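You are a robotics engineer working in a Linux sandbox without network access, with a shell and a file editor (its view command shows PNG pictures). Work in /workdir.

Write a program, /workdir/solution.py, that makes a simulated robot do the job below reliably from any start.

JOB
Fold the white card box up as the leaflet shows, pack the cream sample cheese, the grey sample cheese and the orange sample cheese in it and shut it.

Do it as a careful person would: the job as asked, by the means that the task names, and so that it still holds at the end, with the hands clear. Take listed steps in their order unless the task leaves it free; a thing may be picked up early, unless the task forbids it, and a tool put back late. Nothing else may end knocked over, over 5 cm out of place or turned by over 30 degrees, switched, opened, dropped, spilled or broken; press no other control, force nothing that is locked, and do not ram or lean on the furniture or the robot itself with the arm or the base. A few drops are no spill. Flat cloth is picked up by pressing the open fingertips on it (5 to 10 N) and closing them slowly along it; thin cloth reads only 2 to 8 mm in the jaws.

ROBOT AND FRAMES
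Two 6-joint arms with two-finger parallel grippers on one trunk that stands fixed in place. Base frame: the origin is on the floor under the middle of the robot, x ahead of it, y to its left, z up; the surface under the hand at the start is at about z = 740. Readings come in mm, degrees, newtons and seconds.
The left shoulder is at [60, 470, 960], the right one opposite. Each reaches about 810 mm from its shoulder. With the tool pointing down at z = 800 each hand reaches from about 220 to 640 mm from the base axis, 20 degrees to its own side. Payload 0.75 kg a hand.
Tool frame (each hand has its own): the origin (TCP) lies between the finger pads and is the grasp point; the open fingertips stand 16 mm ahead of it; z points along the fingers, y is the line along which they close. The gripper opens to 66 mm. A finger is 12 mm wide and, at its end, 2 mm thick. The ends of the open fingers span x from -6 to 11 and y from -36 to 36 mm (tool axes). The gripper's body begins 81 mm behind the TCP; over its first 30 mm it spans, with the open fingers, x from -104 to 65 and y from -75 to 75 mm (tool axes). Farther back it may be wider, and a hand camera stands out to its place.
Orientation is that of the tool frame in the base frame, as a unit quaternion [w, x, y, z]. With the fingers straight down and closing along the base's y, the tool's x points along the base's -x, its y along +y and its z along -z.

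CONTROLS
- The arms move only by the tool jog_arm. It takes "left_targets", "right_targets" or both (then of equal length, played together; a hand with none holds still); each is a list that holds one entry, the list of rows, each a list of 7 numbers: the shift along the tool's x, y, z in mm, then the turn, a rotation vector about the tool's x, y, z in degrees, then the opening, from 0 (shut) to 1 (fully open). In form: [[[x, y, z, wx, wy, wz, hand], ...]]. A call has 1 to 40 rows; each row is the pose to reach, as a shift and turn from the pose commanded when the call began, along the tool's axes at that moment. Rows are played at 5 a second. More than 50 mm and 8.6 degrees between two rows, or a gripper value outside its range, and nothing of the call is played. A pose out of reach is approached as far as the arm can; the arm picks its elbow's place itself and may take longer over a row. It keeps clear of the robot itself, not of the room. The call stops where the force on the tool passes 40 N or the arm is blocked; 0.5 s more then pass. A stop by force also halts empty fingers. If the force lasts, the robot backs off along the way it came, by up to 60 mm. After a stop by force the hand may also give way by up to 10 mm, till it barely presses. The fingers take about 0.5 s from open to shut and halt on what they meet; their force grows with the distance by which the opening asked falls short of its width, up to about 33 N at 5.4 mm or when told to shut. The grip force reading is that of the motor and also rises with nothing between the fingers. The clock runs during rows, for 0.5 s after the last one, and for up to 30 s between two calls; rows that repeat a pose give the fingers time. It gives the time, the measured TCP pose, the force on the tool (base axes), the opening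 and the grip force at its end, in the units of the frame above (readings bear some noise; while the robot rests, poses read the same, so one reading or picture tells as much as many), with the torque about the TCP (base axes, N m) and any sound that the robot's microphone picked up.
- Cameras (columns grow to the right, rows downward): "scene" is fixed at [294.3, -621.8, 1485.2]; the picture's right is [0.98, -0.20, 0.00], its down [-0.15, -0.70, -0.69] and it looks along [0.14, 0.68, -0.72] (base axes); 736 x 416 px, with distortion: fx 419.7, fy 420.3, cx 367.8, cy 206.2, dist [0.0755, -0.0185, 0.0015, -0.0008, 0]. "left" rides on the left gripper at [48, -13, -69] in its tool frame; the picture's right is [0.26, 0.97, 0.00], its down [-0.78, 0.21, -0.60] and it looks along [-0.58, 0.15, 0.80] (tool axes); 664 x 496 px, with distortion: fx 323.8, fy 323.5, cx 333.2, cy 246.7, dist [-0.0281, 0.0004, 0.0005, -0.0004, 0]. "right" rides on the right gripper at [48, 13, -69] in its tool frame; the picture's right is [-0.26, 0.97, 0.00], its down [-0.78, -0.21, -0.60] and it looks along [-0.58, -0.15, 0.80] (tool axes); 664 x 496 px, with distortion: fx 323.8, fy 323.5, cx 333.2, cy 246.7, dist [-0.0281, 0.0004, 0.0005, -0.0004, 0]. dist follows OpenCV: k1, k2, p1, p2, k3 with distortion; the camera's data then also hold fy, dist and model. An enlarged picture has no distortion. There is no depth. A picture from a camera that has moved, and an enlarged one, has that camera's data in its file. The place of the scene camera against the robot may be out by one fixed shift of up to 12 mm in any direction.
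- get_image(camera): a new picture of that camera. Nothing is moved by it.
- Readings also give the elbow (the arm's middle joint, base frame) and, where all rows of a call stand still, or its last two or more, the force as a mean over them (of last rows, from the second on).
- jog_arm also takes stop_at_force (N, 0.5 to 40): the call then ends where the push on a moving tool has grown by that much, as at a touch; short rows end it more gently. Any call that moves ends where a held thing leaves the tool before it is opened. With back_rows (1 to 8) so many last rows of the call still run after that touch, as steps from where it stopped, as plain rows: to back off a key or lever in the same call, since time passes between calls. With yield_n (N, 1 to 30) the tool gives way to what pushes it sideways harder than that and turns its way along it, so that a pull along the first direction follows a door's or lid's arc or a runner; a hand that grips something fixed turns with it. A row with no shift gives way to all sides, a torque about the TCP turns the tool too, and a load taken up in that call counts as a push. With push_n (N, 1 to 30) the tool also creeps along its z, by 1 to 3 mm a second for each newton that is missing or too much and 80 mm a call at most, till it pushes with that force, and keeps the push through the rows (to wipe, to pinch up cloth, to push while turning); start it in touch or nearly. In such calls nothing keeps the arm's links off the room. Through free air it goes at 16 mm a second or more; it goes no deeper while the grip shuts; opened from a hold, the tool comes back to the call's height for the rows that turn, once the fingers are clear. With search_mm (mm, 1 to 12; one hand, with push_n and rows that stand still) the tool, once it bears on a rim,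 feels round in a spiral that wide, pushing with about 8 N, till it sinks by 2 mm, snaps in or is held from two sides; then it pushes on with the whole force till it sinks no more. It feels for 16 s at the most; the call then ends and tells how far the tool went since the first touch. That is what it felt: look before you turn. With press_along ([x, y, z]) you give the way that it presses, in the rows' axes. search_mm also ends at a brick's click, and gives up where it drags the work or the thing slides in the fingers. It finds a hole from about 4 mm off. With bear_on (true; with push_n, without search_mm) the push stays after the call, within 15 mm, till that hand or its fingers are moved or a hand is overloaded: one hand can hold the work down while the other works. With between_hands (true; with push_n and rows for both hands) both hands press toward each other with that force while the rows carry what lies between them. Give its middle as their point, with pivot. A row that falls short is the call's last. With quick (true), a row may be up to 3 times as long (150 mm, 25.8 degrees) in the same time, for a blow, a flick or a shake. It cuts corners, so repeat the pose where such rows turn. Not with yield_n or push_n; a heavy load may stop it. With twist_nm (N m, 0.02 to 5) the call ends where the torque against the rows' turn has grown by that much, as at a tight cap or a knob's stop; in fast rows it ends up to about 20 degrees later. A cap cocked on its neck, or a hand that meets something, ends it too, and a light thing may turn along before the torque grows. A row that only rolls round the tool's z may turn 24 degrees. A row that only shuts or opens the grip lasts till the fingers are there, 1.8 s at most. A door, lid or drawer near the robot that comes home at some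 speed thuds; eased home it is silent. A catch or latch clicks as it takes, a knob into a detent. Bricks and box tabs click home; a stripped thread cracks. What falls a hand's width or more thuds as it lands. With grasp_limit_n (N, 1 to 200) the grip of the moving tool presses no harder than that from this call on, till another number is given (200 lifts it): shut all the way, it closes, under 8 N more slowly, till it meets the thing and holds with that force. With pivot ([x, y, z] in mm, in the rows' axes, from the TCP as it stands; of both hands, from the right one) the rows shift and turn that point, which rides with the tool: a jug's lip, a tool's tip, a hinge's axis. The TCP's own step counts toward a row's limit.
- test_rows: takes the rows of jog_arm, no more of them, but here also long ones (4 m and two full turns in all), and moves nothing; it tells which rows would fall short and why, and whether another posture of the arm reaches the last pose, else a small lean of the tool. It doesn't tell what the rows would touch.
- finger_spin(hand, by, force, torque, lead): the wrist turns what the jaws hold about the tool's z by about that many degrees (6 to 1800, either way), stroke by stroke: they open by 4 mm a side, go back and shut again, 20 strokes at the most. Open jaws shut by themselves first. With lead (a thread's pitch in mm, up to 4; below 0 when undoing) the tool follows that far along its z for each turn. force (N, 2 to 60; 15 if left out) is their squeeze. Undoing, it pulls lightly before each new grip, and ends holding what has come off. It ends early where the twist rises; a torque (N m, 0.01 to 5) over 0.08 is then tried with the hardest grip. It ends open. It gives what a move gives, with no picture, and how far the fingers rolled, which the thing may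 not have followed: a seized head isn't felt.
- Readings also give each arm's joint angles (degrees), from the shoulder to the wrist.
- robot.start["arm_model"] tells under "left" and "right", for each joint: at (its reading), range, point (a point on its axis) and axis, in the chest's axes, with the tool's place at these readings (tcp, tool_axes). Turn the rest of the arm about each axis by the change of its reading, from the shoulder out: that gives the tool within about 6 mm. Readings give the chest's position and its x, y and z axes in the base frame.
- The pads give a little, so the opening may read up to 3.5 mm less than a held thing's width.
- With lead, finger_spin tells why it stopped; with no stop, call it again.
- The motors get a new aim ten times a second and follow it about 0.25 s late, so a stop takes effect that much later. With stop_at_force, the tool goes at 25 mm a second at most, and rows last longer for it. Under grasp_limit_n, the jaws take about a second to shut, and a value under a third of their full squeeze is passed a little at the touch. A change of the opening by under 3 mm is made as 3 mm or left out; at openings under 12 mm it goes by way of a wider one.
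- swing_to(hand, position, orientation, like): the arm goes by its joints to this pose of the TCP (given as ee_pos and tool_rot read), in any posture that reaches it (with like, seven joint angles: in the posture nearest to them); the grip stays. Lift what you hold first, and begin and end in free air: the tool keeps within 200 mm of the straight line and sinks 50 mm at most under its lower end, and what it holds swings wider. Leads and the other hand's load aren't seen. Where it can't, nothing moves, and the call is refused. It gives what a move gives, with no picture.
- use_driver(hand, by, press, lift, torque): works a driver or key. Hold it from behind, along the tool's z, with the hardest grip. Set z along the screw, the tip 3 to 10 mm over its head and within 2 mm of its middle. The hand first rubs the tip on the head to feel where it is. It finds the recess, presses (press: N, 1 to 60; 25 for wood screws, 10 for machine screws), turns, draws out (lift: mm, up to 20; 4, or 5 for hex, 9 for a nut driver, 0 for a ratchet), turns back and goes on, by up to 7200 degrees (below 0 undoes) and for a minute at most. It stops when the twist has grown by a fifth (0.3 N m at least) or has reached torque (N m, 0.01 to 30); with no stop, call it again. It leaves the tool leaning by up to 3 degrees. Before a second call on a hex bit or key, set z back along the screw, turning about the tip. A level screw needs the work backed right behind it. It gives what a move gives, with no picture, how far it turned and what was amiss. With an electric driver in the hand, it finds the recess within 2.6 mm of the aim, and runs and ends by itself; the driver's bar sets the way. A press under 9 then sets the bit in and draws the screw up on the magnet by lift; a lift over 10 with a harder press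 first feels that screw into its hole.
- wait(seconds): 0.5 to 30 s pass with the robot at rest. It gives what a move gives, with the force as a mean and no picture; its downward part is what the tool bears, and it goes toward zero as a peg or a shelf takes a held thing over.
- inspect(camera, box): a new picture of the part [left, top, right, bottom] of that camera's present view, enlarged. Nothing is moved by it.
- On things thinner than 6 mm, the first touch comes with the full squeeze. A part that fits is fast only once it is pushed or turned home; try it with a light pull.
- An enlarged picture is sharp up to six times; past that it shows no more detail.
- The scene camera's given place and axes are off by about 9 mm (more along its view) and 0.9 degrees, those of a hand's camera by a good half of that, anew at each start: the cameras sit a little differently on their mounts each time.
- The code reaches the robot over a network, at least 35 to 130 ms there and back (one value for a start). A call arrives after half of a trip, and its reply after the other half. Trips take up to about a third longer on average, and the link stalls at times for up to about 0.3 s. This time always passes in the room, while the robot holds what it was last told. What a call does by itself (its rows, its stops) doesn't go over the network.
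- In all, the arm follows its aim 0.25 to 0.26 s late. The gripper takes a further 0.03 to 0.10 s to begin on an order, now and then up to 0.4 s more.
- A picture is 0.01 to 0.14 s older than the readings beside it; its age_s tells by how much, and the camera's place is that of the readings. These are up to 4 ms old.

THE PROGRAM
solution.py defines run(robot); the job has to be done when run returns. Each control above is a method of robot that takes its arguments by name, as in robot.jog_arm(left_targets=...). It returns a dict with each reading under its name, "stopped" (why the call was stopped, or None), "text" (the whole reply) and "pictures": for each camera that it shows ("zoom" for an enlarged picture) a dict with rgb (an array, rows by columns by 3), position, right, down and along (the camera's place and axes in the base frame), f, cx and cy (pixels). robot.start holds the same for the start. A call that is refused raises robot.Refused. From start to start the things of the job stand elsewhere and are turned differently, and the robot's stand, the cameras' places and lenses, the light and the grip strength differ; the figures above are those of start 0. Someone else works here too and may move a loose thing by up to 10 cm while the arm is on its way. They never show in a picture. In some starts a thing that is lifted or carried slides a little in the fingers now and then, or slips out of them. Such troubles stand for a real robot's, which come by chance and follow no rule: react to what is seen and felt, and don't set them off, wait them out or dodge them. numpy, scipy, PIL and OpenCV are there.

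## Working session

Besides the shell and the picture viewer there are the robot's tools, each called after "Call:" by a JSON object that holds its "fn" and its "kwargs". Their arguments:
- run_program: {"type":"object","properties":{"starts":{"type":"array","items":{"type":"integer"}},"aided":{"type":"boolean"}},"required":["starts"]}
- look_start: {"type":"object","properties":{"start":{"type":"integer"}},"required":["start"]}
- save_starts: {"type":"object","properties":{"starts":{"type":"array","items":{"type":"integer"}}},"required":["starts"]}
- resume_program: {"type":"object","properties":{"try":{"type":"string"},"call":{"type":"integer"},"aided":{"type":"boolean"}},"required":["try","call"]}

Start 0 reads:
t: 0.0
left_ee_pos: [384.9, 310.3, 1024.0]
left_tool_rot: [-0.009, 0.002, 1.0, 0.004]
left_ft_force: [-0.2, 0.6, 0.5]
left_ft_torque: [0.02, 0.02, 0.0]
left_gripper_width: 66.0
left_finger_force: 0.1
left_joint angles: [26.2, 1.6, 0.0, 95.0, 0.0, 84.5, 26.0]
left_elbow: [120.9, 440.0, 1257.9]
right_ee_pos: [344.8, -69.3, 994.5]
right_tool_rot: [-0.007, -0.004, 1.0, -0.01]
right_ft_force: [0.2, -0.2, -0.8]
right_ft_torque: [0.01, -0.01, -0.01]
right_gripper_width: 66.0
right_finger_force: 0.0
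right_joint angles: [54.6, 28.7, 0.0, 61.3, 0.0, 91.3, 54.1]
right_elbow: [174.0, -309.9, 1195.1]
chest position: [0.1, -0.0, 960.0]
chest axes: [[1.0, 0.0, 0.0], [0.0, 1.0, 0.0], [0.0, 0.0, 1.0]]
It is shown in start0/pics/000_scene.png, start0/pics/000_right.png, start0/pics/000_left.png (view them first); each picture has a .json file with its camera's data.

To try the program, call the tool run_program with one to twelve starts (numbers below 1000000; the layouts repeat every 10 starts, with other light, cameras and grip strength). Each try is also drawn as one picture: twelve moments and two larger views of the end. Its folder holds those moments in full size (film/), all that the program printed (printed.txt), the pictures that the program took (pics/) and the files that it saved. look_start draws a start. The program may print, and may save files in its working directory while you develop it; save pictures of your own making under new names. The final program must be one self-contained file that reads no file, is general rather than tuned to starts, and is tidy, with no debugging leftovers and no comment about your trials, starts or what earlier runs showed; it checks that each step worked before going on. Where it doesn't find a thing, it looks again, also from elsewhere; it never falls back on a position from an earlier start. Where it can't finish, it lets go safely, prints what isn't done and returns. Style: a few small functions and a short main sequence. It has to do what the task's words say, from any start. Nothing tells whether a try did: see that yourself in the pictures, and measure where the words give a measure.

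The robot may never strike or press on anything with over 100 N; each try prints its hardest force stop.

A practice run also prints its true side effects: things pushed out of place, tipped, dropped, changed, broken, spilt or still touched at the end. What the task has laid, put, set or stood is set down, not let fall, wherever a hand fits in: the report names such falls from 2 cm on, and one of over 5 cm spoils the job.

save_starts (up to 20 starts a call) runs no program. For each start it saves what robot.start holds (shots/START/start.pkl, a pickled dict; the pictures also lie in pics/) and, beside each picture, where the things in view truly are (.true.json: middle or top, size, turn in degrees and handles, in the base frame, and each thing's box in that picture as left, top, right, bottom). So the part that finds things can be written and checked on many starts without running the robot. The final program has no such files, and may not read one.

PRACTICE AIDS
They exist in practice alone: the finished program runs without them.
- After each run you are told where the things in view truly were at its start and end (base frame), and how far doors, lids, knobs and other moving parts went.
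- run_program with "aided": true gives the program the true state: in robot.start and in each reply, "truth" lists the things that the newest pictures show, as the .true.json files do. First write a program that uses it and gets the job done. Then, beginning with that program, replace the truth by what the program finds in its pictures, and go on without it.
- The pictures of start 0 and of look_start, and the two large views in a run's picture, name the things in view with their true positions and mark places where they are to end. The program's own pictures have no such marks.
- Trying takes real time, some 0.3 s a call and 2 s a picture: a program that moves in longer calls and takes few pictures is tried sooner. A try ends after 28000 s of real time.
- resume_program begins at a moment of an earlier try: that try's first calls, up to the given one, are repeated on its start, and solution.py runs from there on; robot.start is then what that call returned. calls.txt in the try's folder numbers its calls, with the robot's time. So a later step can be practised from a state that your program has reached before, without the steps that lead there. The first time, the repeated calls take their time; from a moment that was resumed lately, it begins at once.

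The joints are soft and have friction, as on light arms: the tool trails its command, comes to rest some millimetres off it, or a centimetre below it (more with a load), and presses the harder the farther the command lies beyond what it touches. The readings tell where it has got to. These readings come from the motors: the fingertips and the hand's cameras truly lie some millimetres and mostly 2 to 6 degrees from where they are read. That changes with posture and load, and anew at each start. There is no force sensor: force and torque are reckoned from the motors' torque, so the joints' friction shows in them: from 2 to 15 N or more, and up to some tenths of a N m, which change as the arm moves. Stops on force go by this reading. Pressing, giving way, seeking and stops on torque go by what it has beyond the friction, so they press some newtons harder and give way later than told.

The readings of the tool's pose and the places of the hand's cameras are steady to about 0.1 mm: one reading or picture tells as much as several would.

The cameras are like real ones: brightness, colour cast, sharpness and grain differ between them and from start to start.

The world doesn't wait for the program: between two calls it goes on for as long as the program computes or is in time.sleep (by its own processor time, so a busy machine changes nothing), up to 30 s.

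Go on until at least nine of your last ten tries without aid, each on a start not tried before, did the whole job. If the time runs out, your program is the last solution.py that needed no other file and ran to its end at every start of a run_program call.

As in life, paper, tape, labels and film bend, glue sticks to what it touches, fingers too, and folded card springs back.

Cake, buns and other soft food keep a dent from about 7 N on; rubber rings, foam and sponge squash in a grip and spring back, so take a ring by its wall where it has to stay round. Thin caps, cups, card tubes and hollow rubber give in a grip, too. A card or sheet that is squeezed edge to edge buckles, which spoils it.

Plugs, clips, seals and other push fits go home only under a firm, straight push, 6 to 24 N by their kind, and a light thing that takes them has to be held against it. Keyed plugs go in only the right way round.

```bash
cd /workdir; ls -laR . | head -50; cat start0/pics/*.json; nproc; free -g
```

```text
.:
total 16
drwxr-xr-x  4 agent agent 4096 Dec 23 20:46 .
drwxr-xr-x 22 root  root  4096 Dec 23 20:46 ..
drwxr-xr-x  2 agent agent 4096 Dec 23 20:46 pics
drwxr-xr-x  3 agent agent 4096 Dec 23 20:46 start0

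./pics:
total 8
drwxr-xr-x 2 agent agent 4096 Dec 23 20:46 .
drwxr-xr-x 4 agent agent 4096 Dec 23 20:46 ..

./start0:
total 12
drwxr-xr-x 3 agent agent 4096 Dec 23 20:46 .
drwxr-xr-x 4 agent agent 4096 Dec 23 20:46 ..
drwxr-xr-x 2 agent agent 4096 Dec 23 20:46 pics

./start0/pics:
total 1276
drwxr-xr-x 2 agent agent   4096 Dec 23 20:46 .
drwxr-xr-x 3 agent agent   4096 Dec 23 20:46 ..
-rw-r--r-- 1 agent agent    275 Jan  1  1970 000_left.json
-rw-r--r-- 1 agent agent 438410 Jan  1  1970 000_left.png
-rw-r--r-- 1 agent agent    276 Jan  1  1970 000_right.json
-rw-r--r-- 1 agent agent 408563 Jan  1  1970 000_right.png
-rw-r--r-- 1 agent agent    275 Jan  1  1970 000_scene.json
-rw-r--r-- 1 agent agent 433669 Jan  1  1970 000_scene.png
{"position": [337.9, 297.1, 1093.8], "right": [-0.2521, 0.9676, 0.0128], "down": [0.7868, 0.1973, 0.5847], "along": [0.5633, 0.1575, -0.8112], "f": 323.8, "cx": 333.2, "cy": 246.7, "fy": 323.5, "dist": [-0.0281, 0.0004, 0.0005, -0.0004, 0], "model": "radial", "age_s": 0.118}{"position": [297.6, -55.2, 1063.8], "right": [0.2489, 0.9682, -0.0223], "down": [0.7853, -0.1883, 0.5899], "along": [0.567, -0.1644, -0.8073], "f": 323.8, "cx": 333.2, "cy": 246.7, "fy": 323.5, "dist": [-0.0281, 0.0004, 0.0005, -0.0004, 0], "model": "radial", "age_s": 0.126}{"position": [294.3, -621.8, 1485.2], "right": [0.979, -0.2036, 0.0], "down": [-0.1465, -0.7045, -0.6945], "along": [0.1414, 0.6799, -0.7195], "f": 419.7, "cx": 367.8, "cy": 206.2, "fy": 420.3, "dist": [0.0755, -0.0185, 0.0015, -0.0008, 0], "model": "radial", "age_s": 0.125}2
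               total        used        free      shared  buff/cache   available
Mem:               3           0           3           0           0           3
Swap:              0           0           0
```

View /workdir/start0/pics/000_scene.png

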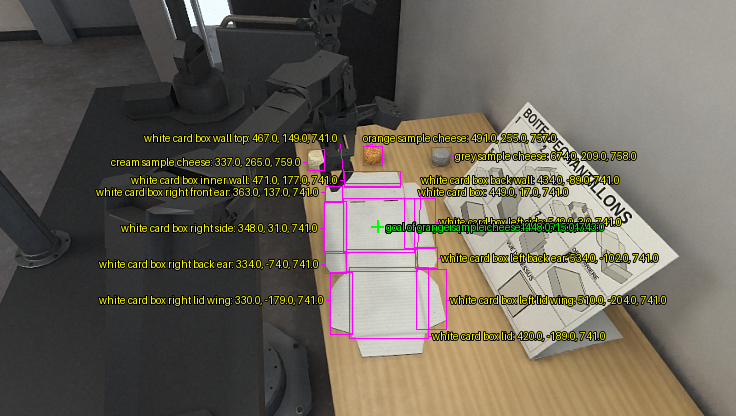

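View /workdir/start0/pics/000_right.png

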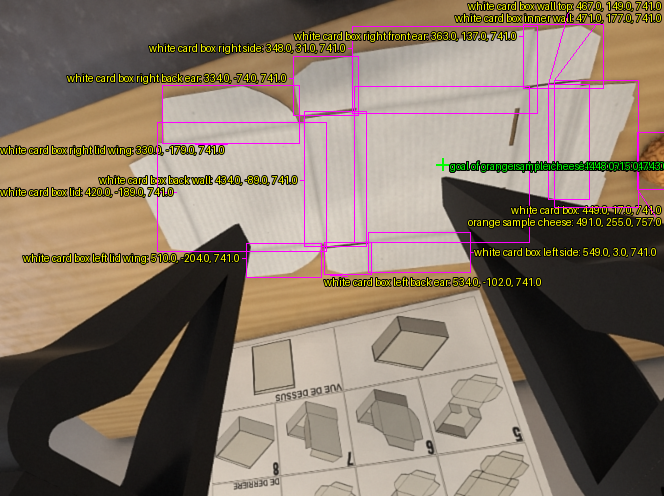

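View /workdir/start0/pics/000_left.png

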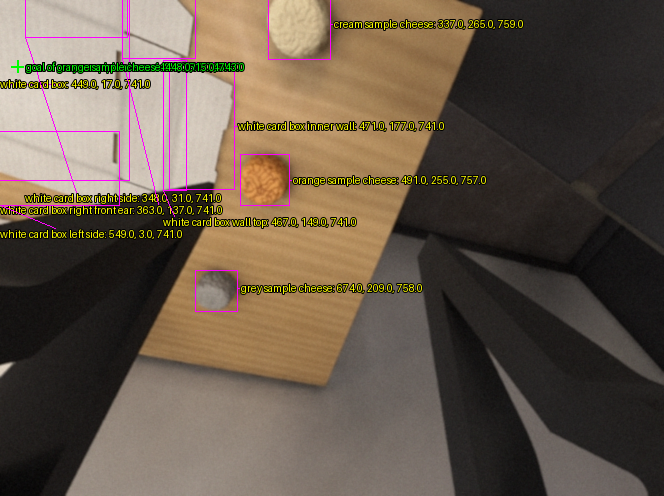

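Call:
{"fn": "save_starts", "kwargs": {"starts": [0,1,2,3,4,5,6,7,8,9,10,11,12,13,14,15,16,17,18,19]}}

```text
shots/0: start.pkl, pics/000_scene.true.json, pics/000_right.true.json, pics/000_left.true.json
shots/1: start.pkl, pics/000_scene.true.json, pics/000_right.true.json, pics/000_left.true.json
shots/2: start.pkl, pics/000_scene.true.json, pics/000_right.true.json, pics/000_left.true.json
shots/3: start.pkl, pics/000_scene.true.json, pics/000_right.true.json, pics/000_left.true.json
shots/4: start.pkl, pics/000_scene.true.json, pics/000_right.true.json, pics/000_left.true.json
shots/5: start.pkl, pics/000_scene.true.json, pics/000_right.true.json, pics/000_left.true.json
shots/6: start.pkl, pics/000_scene.true.json, pics/000_right.true.json, pics/000_left.true.json
shots/7: start.pkl, pics/000_scene.true.json, pics/000_right.true.json, pics/000_left.true.json
shots/8: start.pkl, pics/000_scene.true.json, pics/000_right.true.json, pics/000_left.true.json
shots/9: start.pkl, pics/000_scene.true.json, pics/000_right.true.json, pics/000_left.true.json
shots/10: start.pkl, pics/000_scene.true.json, pics/000_right.true.json, pics/000_left.true.json
shots/11: start.pkl, pics/000_scene.true.json, pics/000_right.true.json, pics/000_left.true.json
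shots/12: start.pkl, pics/000_scene.true.json, pics/000_right.true.json, pics/000_left.true.json
shots/13: start.pkl, pics/000_scene.true.json, pics/000_right.true.json, pics/000_left.true.json
shots/14: start.pkl, pics/000_scene.true.json, pics/000_right.true.json, pics/000_left.true.json
shots/15: start.pkl, pics/000_scene.true.json, pics/000_right.true.json, pics/000_left.true.json
shots/16: start.pkl, pics/000_scene.true.json, pics/000_right.true.json, pics/000_left.true.json
shots/17: start.pkl, pics/000_scene.true.json, pics/000_right.true.json, pics/000_left.true.json
shots/18: start.pkl, pics/000_scene.true.json, pics/000_right.true.json, pics/000_left.true.json
shots/19: start.pkl, pics/000_scene.true.json, pics/000_right.true.json, pics/000_left.true.json
```

```bash
cd /workdir; ls -R shots | head -40; ls pics | head; python3 -c "import cv2, scipy, numpy, PIL; print(cv2.__version__, scipy.__version__, numpy.__version__, PIL.__version__)"; python3 --version; pip list 2>/dev/null
```

```text
shots:
0
1
10
11
12
13
14
15
16
17
18
19
2
3
4
5
6
7
8
9

shots/0:
pics
start.pkl

shots/0/pics:
000_left.json
000_left.png
000_left.true.json
000_right.json
000_right.png
000_right.true.json
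000_scene.json
000_scene.png
000_scene.true.json

shots/1:
pics
start.pkl
4.12.0 1.16.1 2.3.5 12.3.0
Python 3.13.15
```

```bash
cd /workdir; python3 -c "
import json
for c in ['scene','right','left']:
  d=json.load(open(f'shots/0/pics/000_{c}.true.json'))
  print(c, type(d))
  for e in (d if isinstance(d,list) else d.items()): print(e)
"
python3 -c "
import pickle
d=pickle.load(open('shots/0/start.pkl','rb'))
for k,v in d.items():
  if k=='pictures':
    for c,p in v.items(): print(c,{a:(b if a!='rgb' else b.shape) for a,b in p.items()})
  else: print(k,repr(v))
"
```

```text
scene <class 'dict'>
('time_s', 0.0)
('things', [{'name': 'white card box', 'centre': [449.0, 17.0, 741.0], 'size': [153.0, 163.0, 3.0], 'yaw': 172.0, 'tilt': 0, 'foot_top_z': [740.0, 743.0], 'box': [343, 198, 414, 252]}, {'name': 'cream sample cheese', 'centre': [337.0, 265.0, 759.0], 'size': [52.0, 52.0, 38.0], 'yaw': 144.0, 'tilt': 0, 'foot_top_z': [740.0, 778.0], 'box': [307, 149, 324, 170]}, {'name': 'white card box inside', 'top': [448.0, 15.0, 743.0], 'size': [126.0, 126.0], 'yaw': 172.0}, {'name': 'grey sample cheese', 'centre': [674.0, 209.0, 758.0], 'size': [52.0, 52.0, 36.0], 'yaw': 148.0, 'tilt': 0, 'foot_top_z': [740.0, 776.0], 'box': [431, 147, 451, 167]}, {'name': 'orange sample cheese', 'centre': [491.0, 255.0, 757.0], 'size': [52.0, 52.0, 34.0], 'yaw': -140.0, 'tilt': 0, 'foot_top_z': [740.0, 774.0], 'box': [363, 146, 382, 165]}, {'name': 'white card box right back ear', 'centre': [334.0, -74.0, 741.0], 'handles': [[335.0, -96.0, 741.0]], 'moves': 'turns', 'axis': [-0.99, 0.14, 0.0], 'pivot': [337.0, -47.0, 741.0], 'now': 0.0, 'shut_open': [90.0, 0.0], 'box': [325, 251, 346, 273]}, {'name': 'white card box back wall', 'centre': [434.0, -89.0, 741.0], 'moves': 'turns', 'axis': [-0.99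, 0.14, 0.0], 'pivot': [437.0, -64.0, 741.0], 'now': -0.0, 'shut_open': [90.0, 0.0], 'box': [346, 249, 417, 271]}, {'name': 'white card box right side', 'centre': [348.0, 31.0, 741.0], 'moves': 'turns', 'axis': [0.14, 0.99, 0.0], 'pivot': [373.0, 27.0, 741.0], 'now': -0.0, 'shut_open': [90.0, 0.0], 'box': [324, 201, 346, 253]}, {'name': 'white card box right lid wing', 'centre': [330.0, -179.0, 741.0], 'handles': [[314.0, -189.0, 741.0]], 'moves': 'turns', 'axis': [0.14, 0.99, 0.0], 'pivot': [349.0, -179.0, 741.0], 'now': 0.0, 'shut_open': [90.0, 0.0], 'box': [330, 272, 352, 334]}, {'name': 'white card box lid', 'centre': [420.0, -189.0, 741.0], 'moves': 'turns', 'axis': [-0.99, 0.14, 0.0], 'pivot': [431.0, -113.0, 741.0], 'now': 0.0, 'shut_open': [90.0, 0.0], 'box': [349, 267, 428, 338]}, {'name': 'white card box left back ear', 'centre': [534.0, -102.0, 741.0], 'handles': [[521.0, -122.0, 741.0]], 'moves': 'turns', 'axis': [-0.99, 0.14, 0.0], 'pivot': [539.0, -75.0, 741.0], 'now': 0.0, 'shut_open': [90.0, 0.0], 'box': [415, 247, 437, 268]}, {'name': 'white card box inner wall', 'centre': [471.0, 177.0, 741.0], 'handles': [[473.0, 193.0, 741.0]], 'moves': 'turns', 'axis': [0.99, -0.14, 0.0], 'pivot': [468.0, 153.0, 741.0], 'now': 0.0, 'shut_open': [90.0, 0.0], 'box': [344, 171, 400, 186]}, {'name': 'white card box right front ear', 'centre': [363.0, 137.0, 741.0], 'handles': [[371.0, 159.0, 741.0]], 'moves': 'turns', 'axis': [0.99, -0.14, 0.0], 'pivot': [359.0, 108.0, 741.0], 'now': -0.0, 'shut_open': [90.0, 0.0], 'box': [325, 186, 342, 202]}, {'name': 'white card box left lid wing', 'centre': [510.0, -204.0, 741.0], 'handles': [[522.0, -218.0, 741.0]], 'moves': 'turns', 'axis': [-0.14, -0.99, 0.0], 'pivot': [491.0, -199.0, 741.0], 'now': 0.0, 'shut_open': [90.0, 0.0],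 'box': [416, 269, 446, 329]}, {'name': 'white card box wall top', 'centre': [467.0, 149.0, 741.0], 'moves': 'turns', 'axis': [0.99, -0.14, 0.0], 'pivot': [467.0, 146.0, 741.0], 'now': -0.0, 'shut_open': [90.0, 0.0], 'box': [344, 183, 400, 187]}, {'name': 'white card box left side', 'centre': [549.0, 3.0, 741.0], 'moves': 'turns', 'axis': [-0.14, -0.99, 0.0], 'pivot': [524.0, 6.0, 741.0], 'now': -0.0, 'shut_open': [90.0, 0.0], 'box': [404, 198, 435, 248]}])
right <class 'dict'>
('time_s', 0.0)
('things', [{'name': 'white card box', 'centre': [449.0, 17.0, 741.0], 'size': [153.0, 163.0, 3.0], 'yaw': 172.0, 'tilt': 0, 'foot_top_z': [740.0, 743.0], 'box': [354, 86, 529, 242]}, {'name': 'cream sample cheese', 'centre': [337.0, 265.0, 759.0], 'size': [52.0, 52.0, 38.0], 'yaw': 144.0, 'tilt': 0, 'foot_top_z': [740.0, 778.0]}, {'name': 'white card box inside', 'top': [448.0, 15.0, 743.0], 'size': [126.0, 126.0], 'yaw': 172.0}, {'name': 'grey sample cheese', 'centre': [674.0, 209.0, 758.0], 'size': [52.0, 52.0, 36.0], 'yaw': 148.0, 'tilt': 0, 'foot_top_z': [740.0, 776.0]}, {'name': 'orange sample cheese', 'centre': [491.0, 255.0, 757.0], 'size': [52.0, 52.0, 34.0], 'yaw': -140.0, 'tilt': 0, 'foot_top_z': [740.0, 774.0], 'box': [637, 132, 674, 189]}, {'name': 'white card box right back ear', 'centre': [334.0, -74.0, 741.0], 'handles': [[335.0, -96.0, 741.0]], 'moves': 'turns', 'axis': [-0.99, 0.14, 0.0], 'pivot': [337.0, -47.0, 741.0], 'now': 0.0, 'shut_open': [90.0, 0.0], 'box': [293, 56, 358, 115]}, {'name': 'white card box back wall', 'centre': [434.0, -89.0, 741.0], 'moves': 'turns', 'axis': [-0.99, 0.14, 0.0], 'pivot': [437.0, -64.0, 741.0], 'now': -0.0, 'shut_open': [90.0, 0.0], 'box': [304, 111, 366, 246]}, {'name': 'white card box right side', 'centre': [348.0, 31.0, 741.0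], 'moves': 'turns', 'axis': [0.14, 0.99, 0.0], 'pivot': [373.0, 27.0, 741.0], 'now': -0.0, 'shut_open': [90.0, 0.0], 'box': [352, 26, 537, 113]}, {'name': 'white card box right lid wing', 'centre': [330.0, -179.0, 741.0], 'handles': [[314.0, -189.0, 741.0]], 'moves': 'turns', 'axis': [0.14, 0.99, 0.0], 'pivot': [349.0, -179.0, 741.0], 'now': 0.0, 'shut_open': [90.0, 0.0], 'box': [162, 85, 299, 143]}, {'name': 'white card box lid', 'centre': [420.0, -189.0, 741.0], 'moves': 'turns', 'axis': [-0.99, 0.14, 0.0], 'pivot': [431.0, -113.0, 741.0], 'now': 0.0, 'shut_open': [90.0, 0.0], 'box': [157, 122, 326, 251]}, {'name': 'white card box left back ear', 'centre': [534.0, -102.0, 741.0], 'handles': [[521.0, -122.0, 741.0]], 'moves': 'turns', 'axis': [-0.99, 0.14, 0.0], 'pivot': [539.0, -75.0, 741.0], 'now': 0.0, 'shut_open': [90.0, 0.0], 'box': [324, 242, 371, 274]}, {'name': 'white card box inner wall', 'centre': [471.0, 177.0, 741.0], 'handles': [[473.0, 193.0, 741.0]], 'moves': 'turns', 'axis': [0.99, -0.14, 0.0], 'pivot': [468.0, 153.0, 741.0], 'now': 0.0, 'shut_open': [90.0, 0.0], 'box': [554, 80, 638, 207]}, {'name': 'white card box right front ear', 'centre': [363.0, 137.0, 741.0], 'handles': [[371.0, 159.0, 741.0]], 'moves': 'turns', 'axis': [0.99, -0.14, 0.0], 'pivot': [359.0, 108.0, 741.0], 'now': -0.0, 'shut_open': [90.0, 0.0], 'box': [523, 24, 603, 88]}, {'name': 'white card box left lid wing', 'centre': [510.0, -204.0, 741.0], 'handles': [[522.0, -218.0, 741.0]], 'moves': 'turns', 'axis': [-0.14, -0.99, 0.0], 'pivot': [491.0, -199.0, 741.0], 'now': 0.0, 'shut_open': [90.0, 0.0], 'box': [246, 243, 321, 277]}, {'name': 'white card box wall top', 'centre': [467.0, 149.0, 741.0], 'moves': 'turns', 'axis': [0.99, -0.14, 0.0], 'pivot': [467.0, 146.0, 741.0], 'now': -0.0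, 'shut_open': [90.0, 0.0], 'box': [548, 84, 589, 199]}, {'name': 'white card box left side', 'centre': [549.0, 3.0, 741.0], 'moves': 'turns', 'axis': [-0.14, -0.99, 0.0], 'pivot': [524.0, 6.0, 741.0], 'now': -0.0, 'shut_open': [90.0, 0.0], 'box': [368, 232, 470, 272]}])
left <class 'dict'>
('time_s', 0.0)
('things', [{'name': 'white card box', 'centre': [449.0, 17.0, 741.0], 'size': [153.0, 163.0, 3.0], 'yaw': 172.0, 'tilt': 0, 'foot_top_z': [740.0, 743.0], 'box': [-8, -10, 129, 180]}, {'name': 'cream sample cheese', 'centre': [337.0, 265.0, 759.0], 'size': [52.0, 52.0, 38.0], 'yaw': 144.0, 'tilt': 0, 'foot_top_z': [740.0, 778.0], 'box': [268, -13, 330, 59]}, {'name': 'white card box inside', 'top': [448.0, 15.0, 743.0], 'size': [126.0, 126.0], 'yaw': 172.0}, {'name': 'grey sample cheese', 'centre': [674.0, 209.0, 758.0], 'size': [52.0, 52.0, 36.0], 'yaw': 148.0, 'tilt': 0, 'foot_top_z': [740.0, 776.0], 'box': [195, 270, 237, 311]}, {'name': 'orange sample cheese', 'centre': [491.0, 255.0, 757.0], 'size': [52.0, 52.0, 34.0], 'yaw': -140.0, 'tilt': 0, 'foot_top_z': [740.0, 774.0], 'box': [240, 154, 289, 205]}, {'name': 'white card box right back ear', 'centre': [334.0, -74.0, 741.0], 'handles': [[335.0, -96.0, 741.0]], 'moves': 'turns', 'axis': [-0.99, 0.14, 0.0], 'pivot': [337.0, -47.0, 741.0], 'now': 0.0, 'shut_open': [90.0, 0.0]}, {'name': 'white card box back wall', 'centre': [434.0, -89.0, 741.0], 'moves': 'turns', 'axis': [-0.99, 0.14, 0.0], 'pivot': [437.0, -64.0, 741.0], 'now': -0.0, 'shut_open': [90.0, 0.0]}, {'name': 'white card box right side', 'centre': [348.0, 31.0, 741.0], 'moves': 'turns', 'axis': [0.14, 0.99, 0.0], 'pivot': [373.0, 27.0, 741.0], 'now': -0.0, 'shut_open': [90.0, 0.0], 'box': [25, -9, 127, 37]}, {'name': 'white card box right lid wing', 'centre':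 [330.0, -179.0, 741.0], 'handles': [[314.0, -189.0, 741.0]], 'moves': 'turns', 'axis': [0.14, 0.99, 0.0], 'pivot': [349.0, -179.0, 741.0], 'now': 0.0, 'shut_open': [90.0, 0.0]}, {'name': 'white card box lid', 'centre': [420.0, -189.0, 741.0], 'moves': 'turns', 'axis': [-0.99, 0.14, 0.0], 'pivot': [431.0, -113.0, 741.0], 'now': 0.0, 'shut_open': [90.0, 0.0]}, {'name': 'white card box left back ear', 'centre': [534.0, -102.0, 741.0], 'handles': [[521.0, -122.0, 741.0]], 'moves': 'turns', 'axis': [-0.99, 0.14, 0.0], 'pivot': [539.0, -75.0, 741.0], 'now': 0.0, 'shut_open': [90.0, 0.0]}, {'name': 'white card box inner wall', 'centre': [471.0, 177.0, 741.0], 'handles': [[473.0, 193.0, 741.0]], 'moves': 'turns', 'axis': [0.99, -0.14, 0.0], 'pivot': [468.0, 153.0, 741.0], 'now': 0.0, 'shut_open': [90.0, 0.0], 'box': [169, 62, 234, 189]}, {'name': 'white card box right front ear', 'centre': [363.0, 137.0, 741.0], 'handles': [[371.0, 159.0, 741.0]], 'moves': 'turns', 'axis': [0.99, -0.14, 0.0], 'pivot': [359.0, 108.0, 741.0], 'now': -0.0, 'shut_open': [90.0, 0.0], 'box': [122, -11, 195, 58]}, {'name': 'white card box left lid wing', 'centre': [510.0, -204.0, 741.0], 'handles': [[522.0, -218.0, 741.0]], 'moves': 'turns', 'axis': [-0.14, -0.99, 0.0], 'pivot': [491.0, -199.0, 741.0], 'now': 0.0, 'shut_open': [90.0, 0.0]}, {'name': 'white card box wall top', 'centre': [467.0, 149.0, 741.0], 'moves': 'turns', 'axis': [0.99, -0.14, 0.0], 'pivot': [467.0, 146.0, 741.0], 'now': -0.0, 'shut_open': [90.0, 0.0], 'box': [163, 60, 186, 190]}, {'name': 'white card box left side', 'centre': [549.0, 3.0, 741.0], 'moves': 'turns', 'axis': [-0.14, -0.99, 0.0], 'pivot': [524.0, 6.0, 741.0], 'now': -0.0, 'shut_open': [90.0, 0.0], 'box': [-8, 131, 119, 205]}])
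stopped None
text 't: 0.0\nleft_ee_pos: [384.9, 310.3, 1024.0]\nleft_tool_rot: [-0.009, 0.002, 1.0, 0.004]\nleft_ft_force: [-0.2, 0.6, 0.5]\nleft_ft_torque: [0.02, 0.02, 0.0]\nleft_gripper_width: 66.0\nleft_finger_force: 0.1\nleft_joint angles: [26.2, 1.6, 0.0, 95.0, 0.0, 84.5, 26.0]\nleft_elbow: [120.9, 440.0, 1257.9]\nright_ee_pos: [344.8, -69.3, 994.5]\nright_tool_rot: [-0.007, -0.004, 1.0, -0.01]\nright_ft_force: [0.2, -0.2, -0.8]\nright_ft_torque: [0.01, -0.01, -0.01]\nright_gripper_width: 66.0\nright_finger_force: 0.0\nright_joint angles: [54.6, 28.7, 0.0, 61.3, 0.0, 91.3, 54.1]\nright_elbow: [174.0, -309.9, 1195.1]\nchest position: [0.1, -0.0, 960.0]\nchest axes: [[1.0, 0.0, 0.0], [0.0, 1.0, 0.0], [0.0, 0.0, 1.0]]'
t 0.0
left_ee_pos [384.9, 310.3, 1024.0]
left_tool_rot [-0.009, 0.002, 1.0, 0.004]
left_ft_force [-0.2, 0.6, 0.5]
left_ft_torque [0.02, 0.02, 0.0]
left_gripper_width 66.0
left_finger_force 0.1
left_joint angles [26.2, 1.6, 0.0, 95.0, 0.0, 84.5, 26.0]
left_elbow [120.9, 440.0, 1257.9]
right_ee_pos [344.8, -69.3, 994.5]
right_tool_rot [-0.007, -0.004, 1.0, -0.01]
right_ft_force [0.2, -0.2, -0.8]
right_ft_torque [0.01, -0.01, -0.01]
right_gripper_width 66.0
right_finger_force 0.0
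right_joint angles [54.6, 28.7, 0.0, 61.3, 0.0, 91.3, 54.1]
right_elbow [174.0, -309.9, 1195.1]
chest position [0.1, -0.0, 960.0]
chest axes [[1.0, 0.0, 0.0], [0.0, 1.0, 0.0], [0.0, 0.0, 1.0]]
scene {'position': array([ 294.3, -621.8, 1485.2]), 'right': array([ 0.979 , -0.2036,  0.    ]), 'down': array([-0.1465, -0.7045, -0.6945]), 'along': array([ 0.1414,  0.6799, -0.7195]), 'f': 419.7, 'cx': 367.8, 'cy': 206.2, 'fy': 420.3, 'dist': array([ 0.0755, -0.0185,  0.0015, -0.0008,  0.    ]), 'model': 'radial', 'age_s': 0.125, 'rgb': (416, 736, 3)}
right {'position': array([ 297.6,  -55.2, 1063.8]), 'right': array([ 0.2489,  0.9682, -0.0223]), 'down': array([ 0.7853, -0.1883,  0.5899]), 'along': array([ 0.567 , -0.1644, -0.8073]), 'f': 323.8, 'cx': 333.2, 'cy': 246.7, 'fy': 323.5, 'dist': array([-0.0281,  0.0004,  0.0005, -0.0004,  0.    ]), 'model': 'radial', 'age_s': 0.126, 'rgb': (496, 664, 3)}
left {'position': array([ 337.9,  297.1, 1093.8]), 'right': array([-0.2521,  0.9676,  0.0128]), 'down': array([0.7868, 0.1973, 0.5847]), 'along': array([ 0.5633,  0.1575, -0.8112]), 'f': 323.8, 'cx': 333.2, 'cy': 246.7, 'fy': 323.5, 'dist': array([-0.0281,  0.0004,  0.0005, -0.0004,  0.    ]), 'model': 'radial', 'age_s': 0.118, 'rgb': (496, 664, 3)}
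arm_model {'left': {'at': [26.18, 1.65, 0.0, 94.97, 0.01, 84.55, 25.96], 'range': [[-175.0, 175.0], [-104.0, 70.0], [0.0, 0.0], [2.0, 178.0], [-175.0, 175.0], [-105.0, 126.0], [-175.0, 175.0]], 'point': [[60.0, 470.0, -48.0], [60.0, 470.0, 0.0], [60.0, 470.0, 0.0], [121.2, 439.9, 298.2], [299.4, 352.3, 275.1], [388.6, 308.5, 263.6], [386.7, 309.4, 158.9]], 'axis': [[0.0, 0.0, -1.0], [0.4411, 0.8974, 0.0], [0.0, 0.0, 0.0], [0.4411, 0.8974, 0.0], [-0.8915, 0.4382, 0.1151], [0.4411, 0.8975, -0.0002], [0.0183, -0.0087, 0.9998]], 'slides': [False, False, False, False, False, False, False], 'tcp': [385.0, 310.2, 63.9], 'tool_axes': [[-0.9998, 0.0029, 0.0175], [0.003, 1.0, 0.0087], [-0.0175, 0.0087, -0.9998]]}, 'right': {'at': [54.59, 28.71, 0.0, 61.34, 0.03, 91.33, 54.08], 'range': [[-175.0, 175.0], [-104.0, 70.0], [0.0, 0.0], [2.0, 178.0], [-175.0, 175.0], [-105.0, 126.0], [-175.0, 175.0]], 'point': [[60.0, -470.0, -48.1], [60.0, -470.0, 0.0], [60.0, -470.0, 0.0], [173.8, -310.0, 234.5], [289.6, -147.0, 234.3], [347.6, -65.4, 234.2], [346.1, -67.5, 129.5]], 'axis': [[0.0, 0.0, 1.0], [-0.8151, 0.5794, 0.0], [0.0, 0.0, 0.0], [-0.8151, 0.5794, 0.0], [0.5794, 0.8151, -0.0009], [-0.8151, 0.5794, 0.0005], [-0.0145, -0.0194, -0.9997]], 'slides': [False, False, False, False, False, False, False], 'tcp': [344.8, -69.3, 34.5], 'tool_axes': [[-0.9999, -0.008, 0.0138], [-0.0083, 0.9998, -0.0193], [-0.0137, -0.0194, -0.9997]]}}
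```

```bash
cd /workdir; mkdir -p v; python3 -c "
import cv2,numpy as np
ims=[cv2.imread(f'shots/{i}/pics/000_scene.png') for i in range(10)]
for i,im in enumerate(ims): cv2.putText(im,str(i),(10,30),0,1,(0,255,255),2)
print([im.shape for im in ims])
cv2.imwrite('v/a.png',np.vstack([np.hstack(ims[i:i+2]) for i in range(0,6,2)]))
cv2.imwrite('v/b.png',np.vstack([np.hstack(ims[i:i+2]) for i in range(6,10,2)]))
"
```

```text
[(416, 736, 3), (416, 736, 3), (416, 736, 3), (416, 736, 3), (416, 736, 3), (416, 736, 3), (416, 736, 3), (416, 736, 3), (416, 736, 3), (416, 736, 3)]
```

View /workdir/v/a.png

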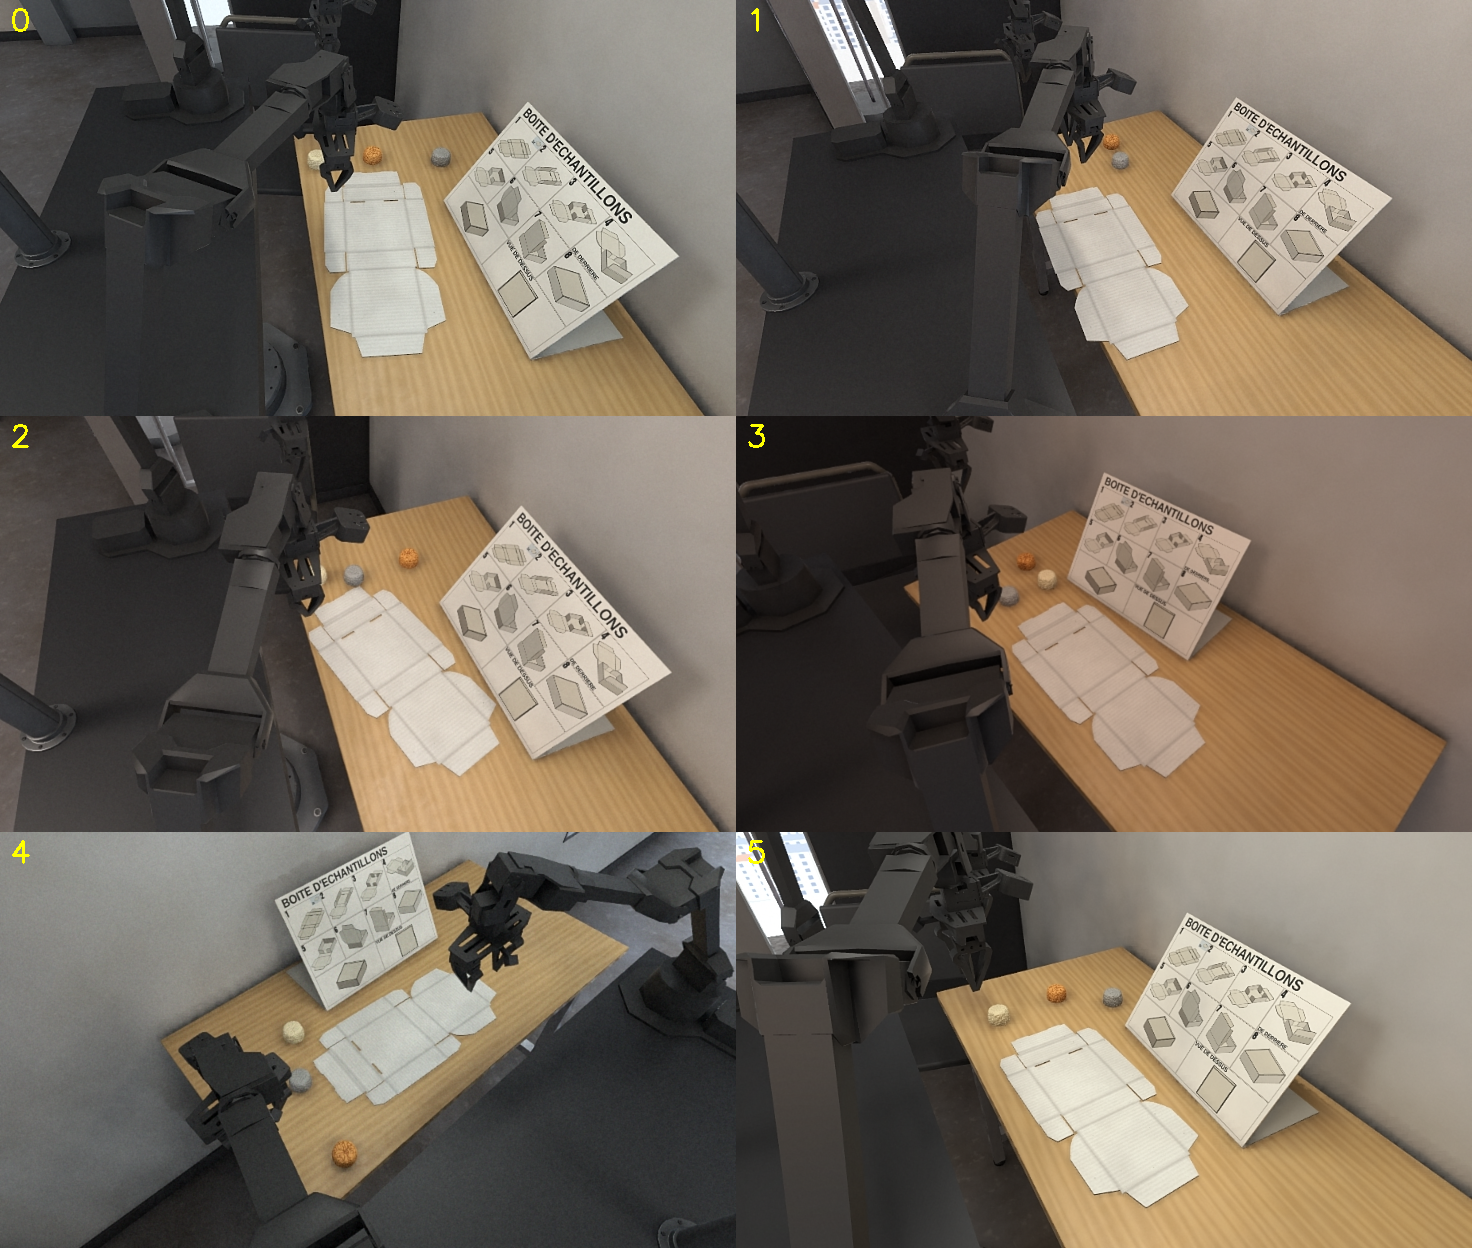

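View /workdir/v/b.png

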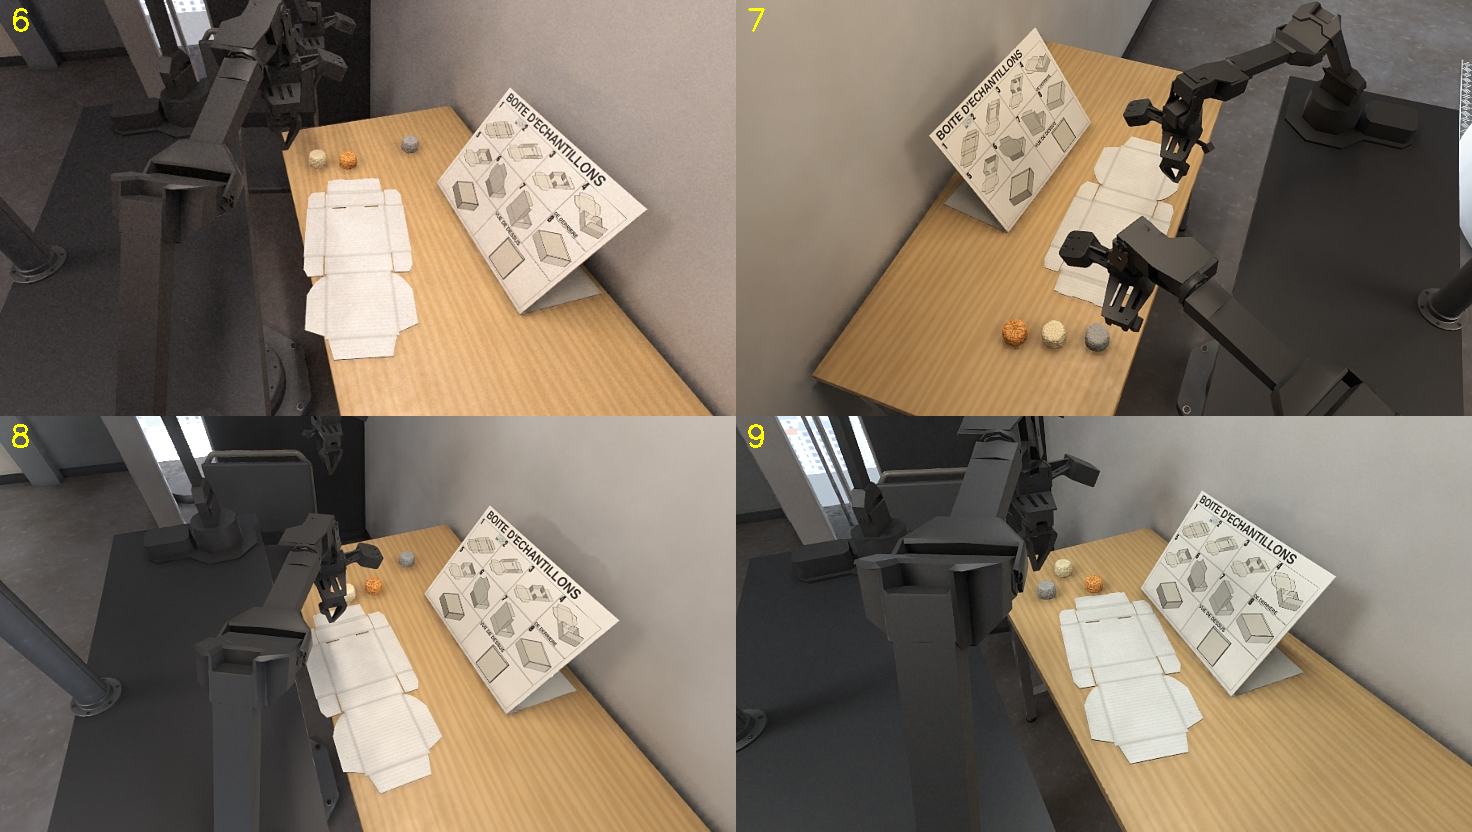

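```bash
cd /workdir; python3 -c "
import json,pickle
for s in range(20):
  T={}
  for c in ['scene','right','left']:
    d=json.load(open(f'shots/{s}/pics/000_{c}.true.json'))
    for e in d['things']: T[e['name']]=e
  st=pickle.load(open(f'shots/{s}/start.pkl','rb'))
  b=T['white card box']
  print(s,b['centre'],b['size'],b['yaw'],[ (n[:4],T[n]['centre'],T[n]['size']) for n in T if 'cheese' in n])
  print('    ',st['left_ee_pos'],st['right_ee_pos'],st['pictures']['scene']['position'],st['chest position'],st['arm_model']['left']['point'][1],st['arm_model']['right']['point'][1], [n for n in T if 'box' not in n and 'cheese' not in n])
  if s==0: A=set(T)
  else: A|=set(T)
print(A)
"
cat > /workdir/solution.py <<'E'
import numpy as np, cv2
def run(robot):
    p=robot.start['pictures']['scene']
    r=robot.inspect(camera='scene',box=[440,90,690,370])
    for i,b in enumerate([[480,110,580,210],[530,150,640,260],[570,200,680,300],[450,150,550,250],[490,200,610,320],[310,160,450,260],[310,250,450,360]]):
        r=robot.inspect(camera='scene',box=b)
    for b in [[200,290,550,496],[130,20,400,290],[380,10,650,290]]:
        r=robot.inspect(camera='right',box=b)
    print({k:(v if k!='pictures' else {c:{a:(b if a!='rgb' else b.shape) for a,b in q.items()} for c,q in v.items()}) for k,v in r.items()})
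    print(dir(robot))
    print(robot.start['truth'])
E
```

```text
0 [449.0, 17.0, 741.0] [153.0, 163.0, 3.0] 172.0 [('crea', [337.0, 265.0, 759.0], [52.0, 52.0, 38.0]), ('grey', [674.0, 209.0, 758.0], [52.0, 52.0, 36.0]), ('oran', [491.0, 255.0, 757.0], [52.0, 52.0, 34.0])]
     [384.9, 310.3, 1024.0] [344.8, -69.3, 994.5] [ 294.3 -621.8 1485.2] [0.1, -0.0, 960.0] [60.0, 470.0, 0.0] [60.0, -470.0, 0.0] []
1 [393.0, -31.0, 741.0] [153.0, 163.0, 3.0] 175.0 [('crea', [346.0, 221.0, 759.0], [52.0, 52.0, 38.0]), ('grey', [591.0, 218.0, 758.0], [52.0, 52.0, 36.0]), ('oran', [614.0, 326.0, 757.0], [52.0, 52.0, 34.0])]
     [362.3, 361.2, 1019.6] [347.6, -56.5, 1031.2] [ 110.1 -676.1 1451.5] [0.3, -0.2, 959.9] [60.0, 470.0, 0.0] [60.0, -470.0, 0.0] []
2 [441.0, 24.0, 741.0] [153.0, 163.0, 3.0] -162.0 [('crea', [352.0, 282.0, 759.0], [52.0, 52.0, 38.0]), ('grey', [445.0, 251.0, 758.0], [52.0, 52.0, 36.0]), ('oran', [605.0, 263.0, 757.0], [52.0, 52.0, 34.0])]
     [345.1, 297.4, 1068.4] [285.7, -34.9, 1063.5] [ 249.5 -478.  1606. ] [-0.2, 0.1, 959.9] [60.0, 470.0, 0.0] [60.0, -470.0, 0.0] []
3 [489.0, -54.0, 741.0] [153.0, 163.0, 3.0] 177.0 [('crea', [584.0, 215.0, 759.0], [52.0, 52.0, 38.0]), ('grey', [468.0, 230.0, 758.0], [52.0, 52.0, 36.0]), ('oran', [588.0, 322.0, 757.0], [52.0, 52.0, 34.0])]
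     [453.8, 345.1, 1033.5] [285.0, -41.4, 1042.5] [ 105.1 -530.9 1510.6] [-0.1, -0.0, 959.8] [60.0, 470.0, 0.0] [60.0, -470.0, 0.0] []
4 [446.0, 40.0, 741.0] [153.0, 163.0, 3.0] 177.0 [('crea', [622.0, 210.0, 759.0], [52.0, 52.0, 38.0]), ('grey', [498.0, 277.0, 758.0], [52.0, 52.0, 36.0]), ('oran', [295.0, 308.0, 757.0], [52.0, 52.0, 34.0])]
     [355.8, 420.1, 984.7] [286.7, -21.1, 1061.7] [  -4.1  459.  1608.9] [0.1, 0.0, 960.1] [60.0, 470.0, 0.0] [60.0, -470.0, 0.0] []
5 [462.0, -30.0, 741.0] [153.0, 163.0, 3.0] -177.0 [('crea', [390.0, 253.0, 759.0], [52.0, 52.0, 38.0]), ('grey', [682.0, 186.0, 758.0], [52.0, 52.0, 36.0]), ('oran', [561.0, 280.0, 757.0], [52.0, 52.0, 34.0])]
     [390.3, 298.8, 998.6] [284.8, -42.0, 1046.1] [ 166.9 -674.3 1379.1] [-0.1, -0.2, 959.9] [60.0, 470.0, 0.0] [60.0, -470.0, 0.0] []
6 [419.0, -2.0, 741.0] [153.0, 163.0, 3.0] 167.0 [('crea', [378.0, 280.0, 759.0], [52.0, 52.0, 38.0]), ('grey', [663.0, 274.0, 758.0], [52.0, 52.0, 36.0]), ('oran', [462.0, 252.0, 757.0], [52.0, 52.0, 34.0])]
     [390.1, 303.5, 999.5] [287.4, -18.1, 1063.0] [ 258.4 -646.6 1488.6] [0.1, 0.0, 960.0] [60.0, 470.0, 0.0] [60.0, -470.0, 0.0] []
7 [481.0, -2.0, 741.0] [153.0, 163.0, 3.0] -180.0 [('crea', [505.0, 284.0, 759.0], [52.0, 52.0, 38.0]), ('grey', [418.0, 259.0, 758.0], [52.0, 52.0, 36.0]), ('oran', [584.0, 308.0, 757.0], [52.0, 52.0, 34.0])]
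     [330.2, 310.8, 1055.3] [349.1, -38.7, 1008.2] [ 226.6  696.1 1850.1] [0.0, -0.1, 959.9] [60.0, 470.0, 0.0] [60.0, -470.0, 0.0] []
8 [337.0, -13.0, 741.0] [153.0, 163.0, 3.0] -179.0 [('crea', [378.0, 218.0, 759.0], [52.0, 52.0, 38.0]), ('grey', [610.0, 309.0, 758.0], [52.0, 52.0, 36.0]), ('oran', [464.0, 221.0, 757.0], [52.0, 52.0, 34.0])]
     [397.4, 415.3, 1054.7] [286.2, -8.7, 942.8] [ 187.3 -554.3 1512.8] [0.0, -0.0, 959.9] [60.0, 470.0, 0.0] [60.0, -470.0, 0.0] []
9 [486.0, 1.0, 741.0] [153.0, 163.0, 3.0] 165.0 [('crea', [492.0, 331.0, 759.0], [52.0, 52.0, 38.0]), ('grey', [405.0, 250.0, 758.0], [52.0, 52.0, 36.0]), ('oran', [536.0, 220.0, 757.0], [52.0, 52.0, 34.0])]
     [394.2, 307.3, 1072.2] [282.0, -63.1, 1070.1] [ 120.8 -592.2 1392.2] [0.0, 0.1, 959.9] [60.0, 470.0, 0.0] [60.0, -470.0, 0.0] []
10 [449.0, 17.0, 741.0] [153.0, 163.0, 3.0] 172.0 [('crea', [337.0, 265.0, 759.0], [52.0, 52.0, 38.0]), ('grey', [674.0, 209.0, 758.0], [52.0, 52.0, 36.0]), ('oran', [491.0, 255.0, 757.0], [52.0, 52.0, 34.0])]
     [421.4, 344.1, 975.2] [287.0, -18.9, 1049.0] [ -29.2  406.7 1530.7] [-0.1, 0.0, 960.1] [60.0, 470.0, 0.0] [60.0, -470.0, 0.0] []
11 [393.0, -31.0, 741.0] [153.0, 163.0, 3.0] 175.0 [('crea', [346.0, 221.0, 759.0], [52.0, 52.0, 38.0]), ('grey', [591.0, 218.0, 758.0], [52.0, 52.0, 36.0]), ('oran', [614.0, 326.0, 757.0], [52.0, 52.0, 34.0])]
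     [405.8, 306.3, 1027.6] [286.5, -31.1, 1052.7] [ 158.  -560.5 1589. ] [0.1, 0.0, 960.0] [60.0, 470.0, 0.0] [60.0, -470.0, 0.0] []
12 [441.0, 24.0, 741.0] [153.0, 163.0, 3.0] -162.0 [('crea', [352.0, 282.0, 759.0], [52.0, 52.0, 38.0]), ('grey', [445.0, 251.0, 758.0], [52.0, 52.0, 36.0]), ('oran', [605.0, 263.0, 757.0], [52.0, 52.0, 34.0])]
     [430.7, 407.1, 1070.8] [286.5, -6.3, 941.5] [ 163.8 -885.6 1635.5] [0.1, -0.1, 959.9] [60.0, 470.0, 0.0] [60.0, -470.0, 0.0] []
13 [489.0, -54.0, 741.0] [153.0, 163.0, 3.0] 177.0 [('crea', [584.0, 215.0, 759.0], [52.0, 52.0, 38.0]), ('grey', [468.0, 230.0, 758.0], [52.0, 52.0, 36.0]), ('oran', [588.0, 322.0, 757.0], [52.0, 52.0, 34.0])]
     [360.2, 212.5, 1034.4] [283.0, -54.8, 1024.2] [  66.4 -630.4 1376.9] [-0.1, -0.1, 959.8] [60.0, 470.0, 0.0] [60.0, -470.0, 0.0] []
14 [446.0, 40.0, 741.0] [153.0, 163.0, 3.0] 177.0 [('crea', [622.0, 210.0, 759.0], [52.0, 52.0, 38.0]), ('grey', [498.0, 277.0, 758.0], [52.0, 52.0, 36.0]), ('oran', [295.0, 308.0, 757.0], [52.0, 52.0, 34.0])]
     [327.9, 310.0, 1026.1] [285.9, -30.1, 1038.4] [ -141.8 -1135.1  1900.6] [0.2, 0.0, 960.1] [60.0, 470.0, 0.0] [60.0, -470.0, 0.0] []
15 [462.0, -30.0, 741.0] [153.0, 163.0, 3.0] -177.0 [('crea', [390.0, 253.0, 759.0], [52.0, 52.0, 38.0]), ('grey', [682.0, 186.0, 758.0], [52.0, 52.0, 36.0]), ('oran', [561.0, 280.0, 757.0], [52.0, 52.0, 34.0])]
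     [372.8, 295.5, 1033.8] [349.6, -35.0, 968.2] [-120.4 -907.1 1495.6] [-0.0, -0.2, 959.8] [60.0, 470.0, 0.0] [60.0, -470.0, 0.0] []
16 [419.0, -2.0, 741.0] [153.0, 163.0, 3.0] 167.0 [('crea', [378.0, 280.0, 759.0], [52.0, 52.0, 38.0]), ('grey', [663.0, 274.0, 758.0], [52.0, 52.0, 36.0]), ('oran', [462.0, 252.0, 757.0], [52.0, 52.0, 34.0])]
     [333.3, 340.9, 1025.7] [287.7, -7.7, 1059.4] [ 197.4 -647.  1437.8] [0.1, -0.0, 960.1] [60.0, 470.0, 0.0] [60.0, -470.0, 0.0] []
17 [481.0, -2.0, 741.0] [153.0, 163.0, 3.0] -180.0 [('crea', [505.0, 284.0, 759.0], [52.0, 52.0, 38.0]), ('grey', [418.0, 259.0, 758.0], [52.0, 52.0, 36.0]), ('oran', [584.0, 308.0, 757.0], [52.0, 52.0, 34.0])]
     [373.8, 341.9, 1064.7] [349.6, -32.7, 989.2] [ 231.4 -597.9 1446.7] [0.0, 0.1, 959.9] [60.0, 470.0, 0.0] [60.0, -470.0, 0.0] []
18 [337.0, -13.0, 741.0] [153.0, 163.0, 3.0] -179.0 [('crea', [378.0, 218.0, 759.0], [52.0, 52.0, 38.0]), ('grey', [610.0, 309.0, 758.0], [52.0, 52.0, 36.0]), ('oran', [464.0, 221.0, 757.0], [52.0, 52.0, 34.0])]
     [334.8, 251.2, 1049.6] [350.2, -28.8, 1023.1] [ 150.9 -707.3 1403.8] [-0.0, -0.1, 960.0] [60.0, 470.0, 0.0] [60.0, -470.0, 0.0] []
19 [486.0, 1.0, 741.0] [153.0, 163.0, 3.0] 165.0 [('crea', [492.0, 331.0, 759.0], [52.0, 52.0, 38.0]), ('grey', [405.0, 250.0, 758.0], [52.0, 52.0, 36.0]), ('oran', [536.0, 220.0, 757.0], [52.0, 52.0, 34.0])]
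     [459.2, 361.2, 1018.4] [350.9, -20.6, 978.0] [-205.  -977.6 1966.3] [0.1, 0.2, 959.9] [60.0, 470.0, 0.0] [60.0, -470.0, 0.0] []
{'white card box left front ear', 'white card box inner wall', 'white card box right front ear', 'white card box left lid wing', 'white card box front wall', 'white card box left back ear', 'grey sample cheese', 'white card box right side', 'white card box inside', 'white card box lid', 'white card box right lid wing', 'white card box left side', 'white card box back wall', 'white card box wall top', 'cream sample cheese', 'white card box lid flap', 'white card box right back ear', 'white card box', 'orange sample cheese'}
```

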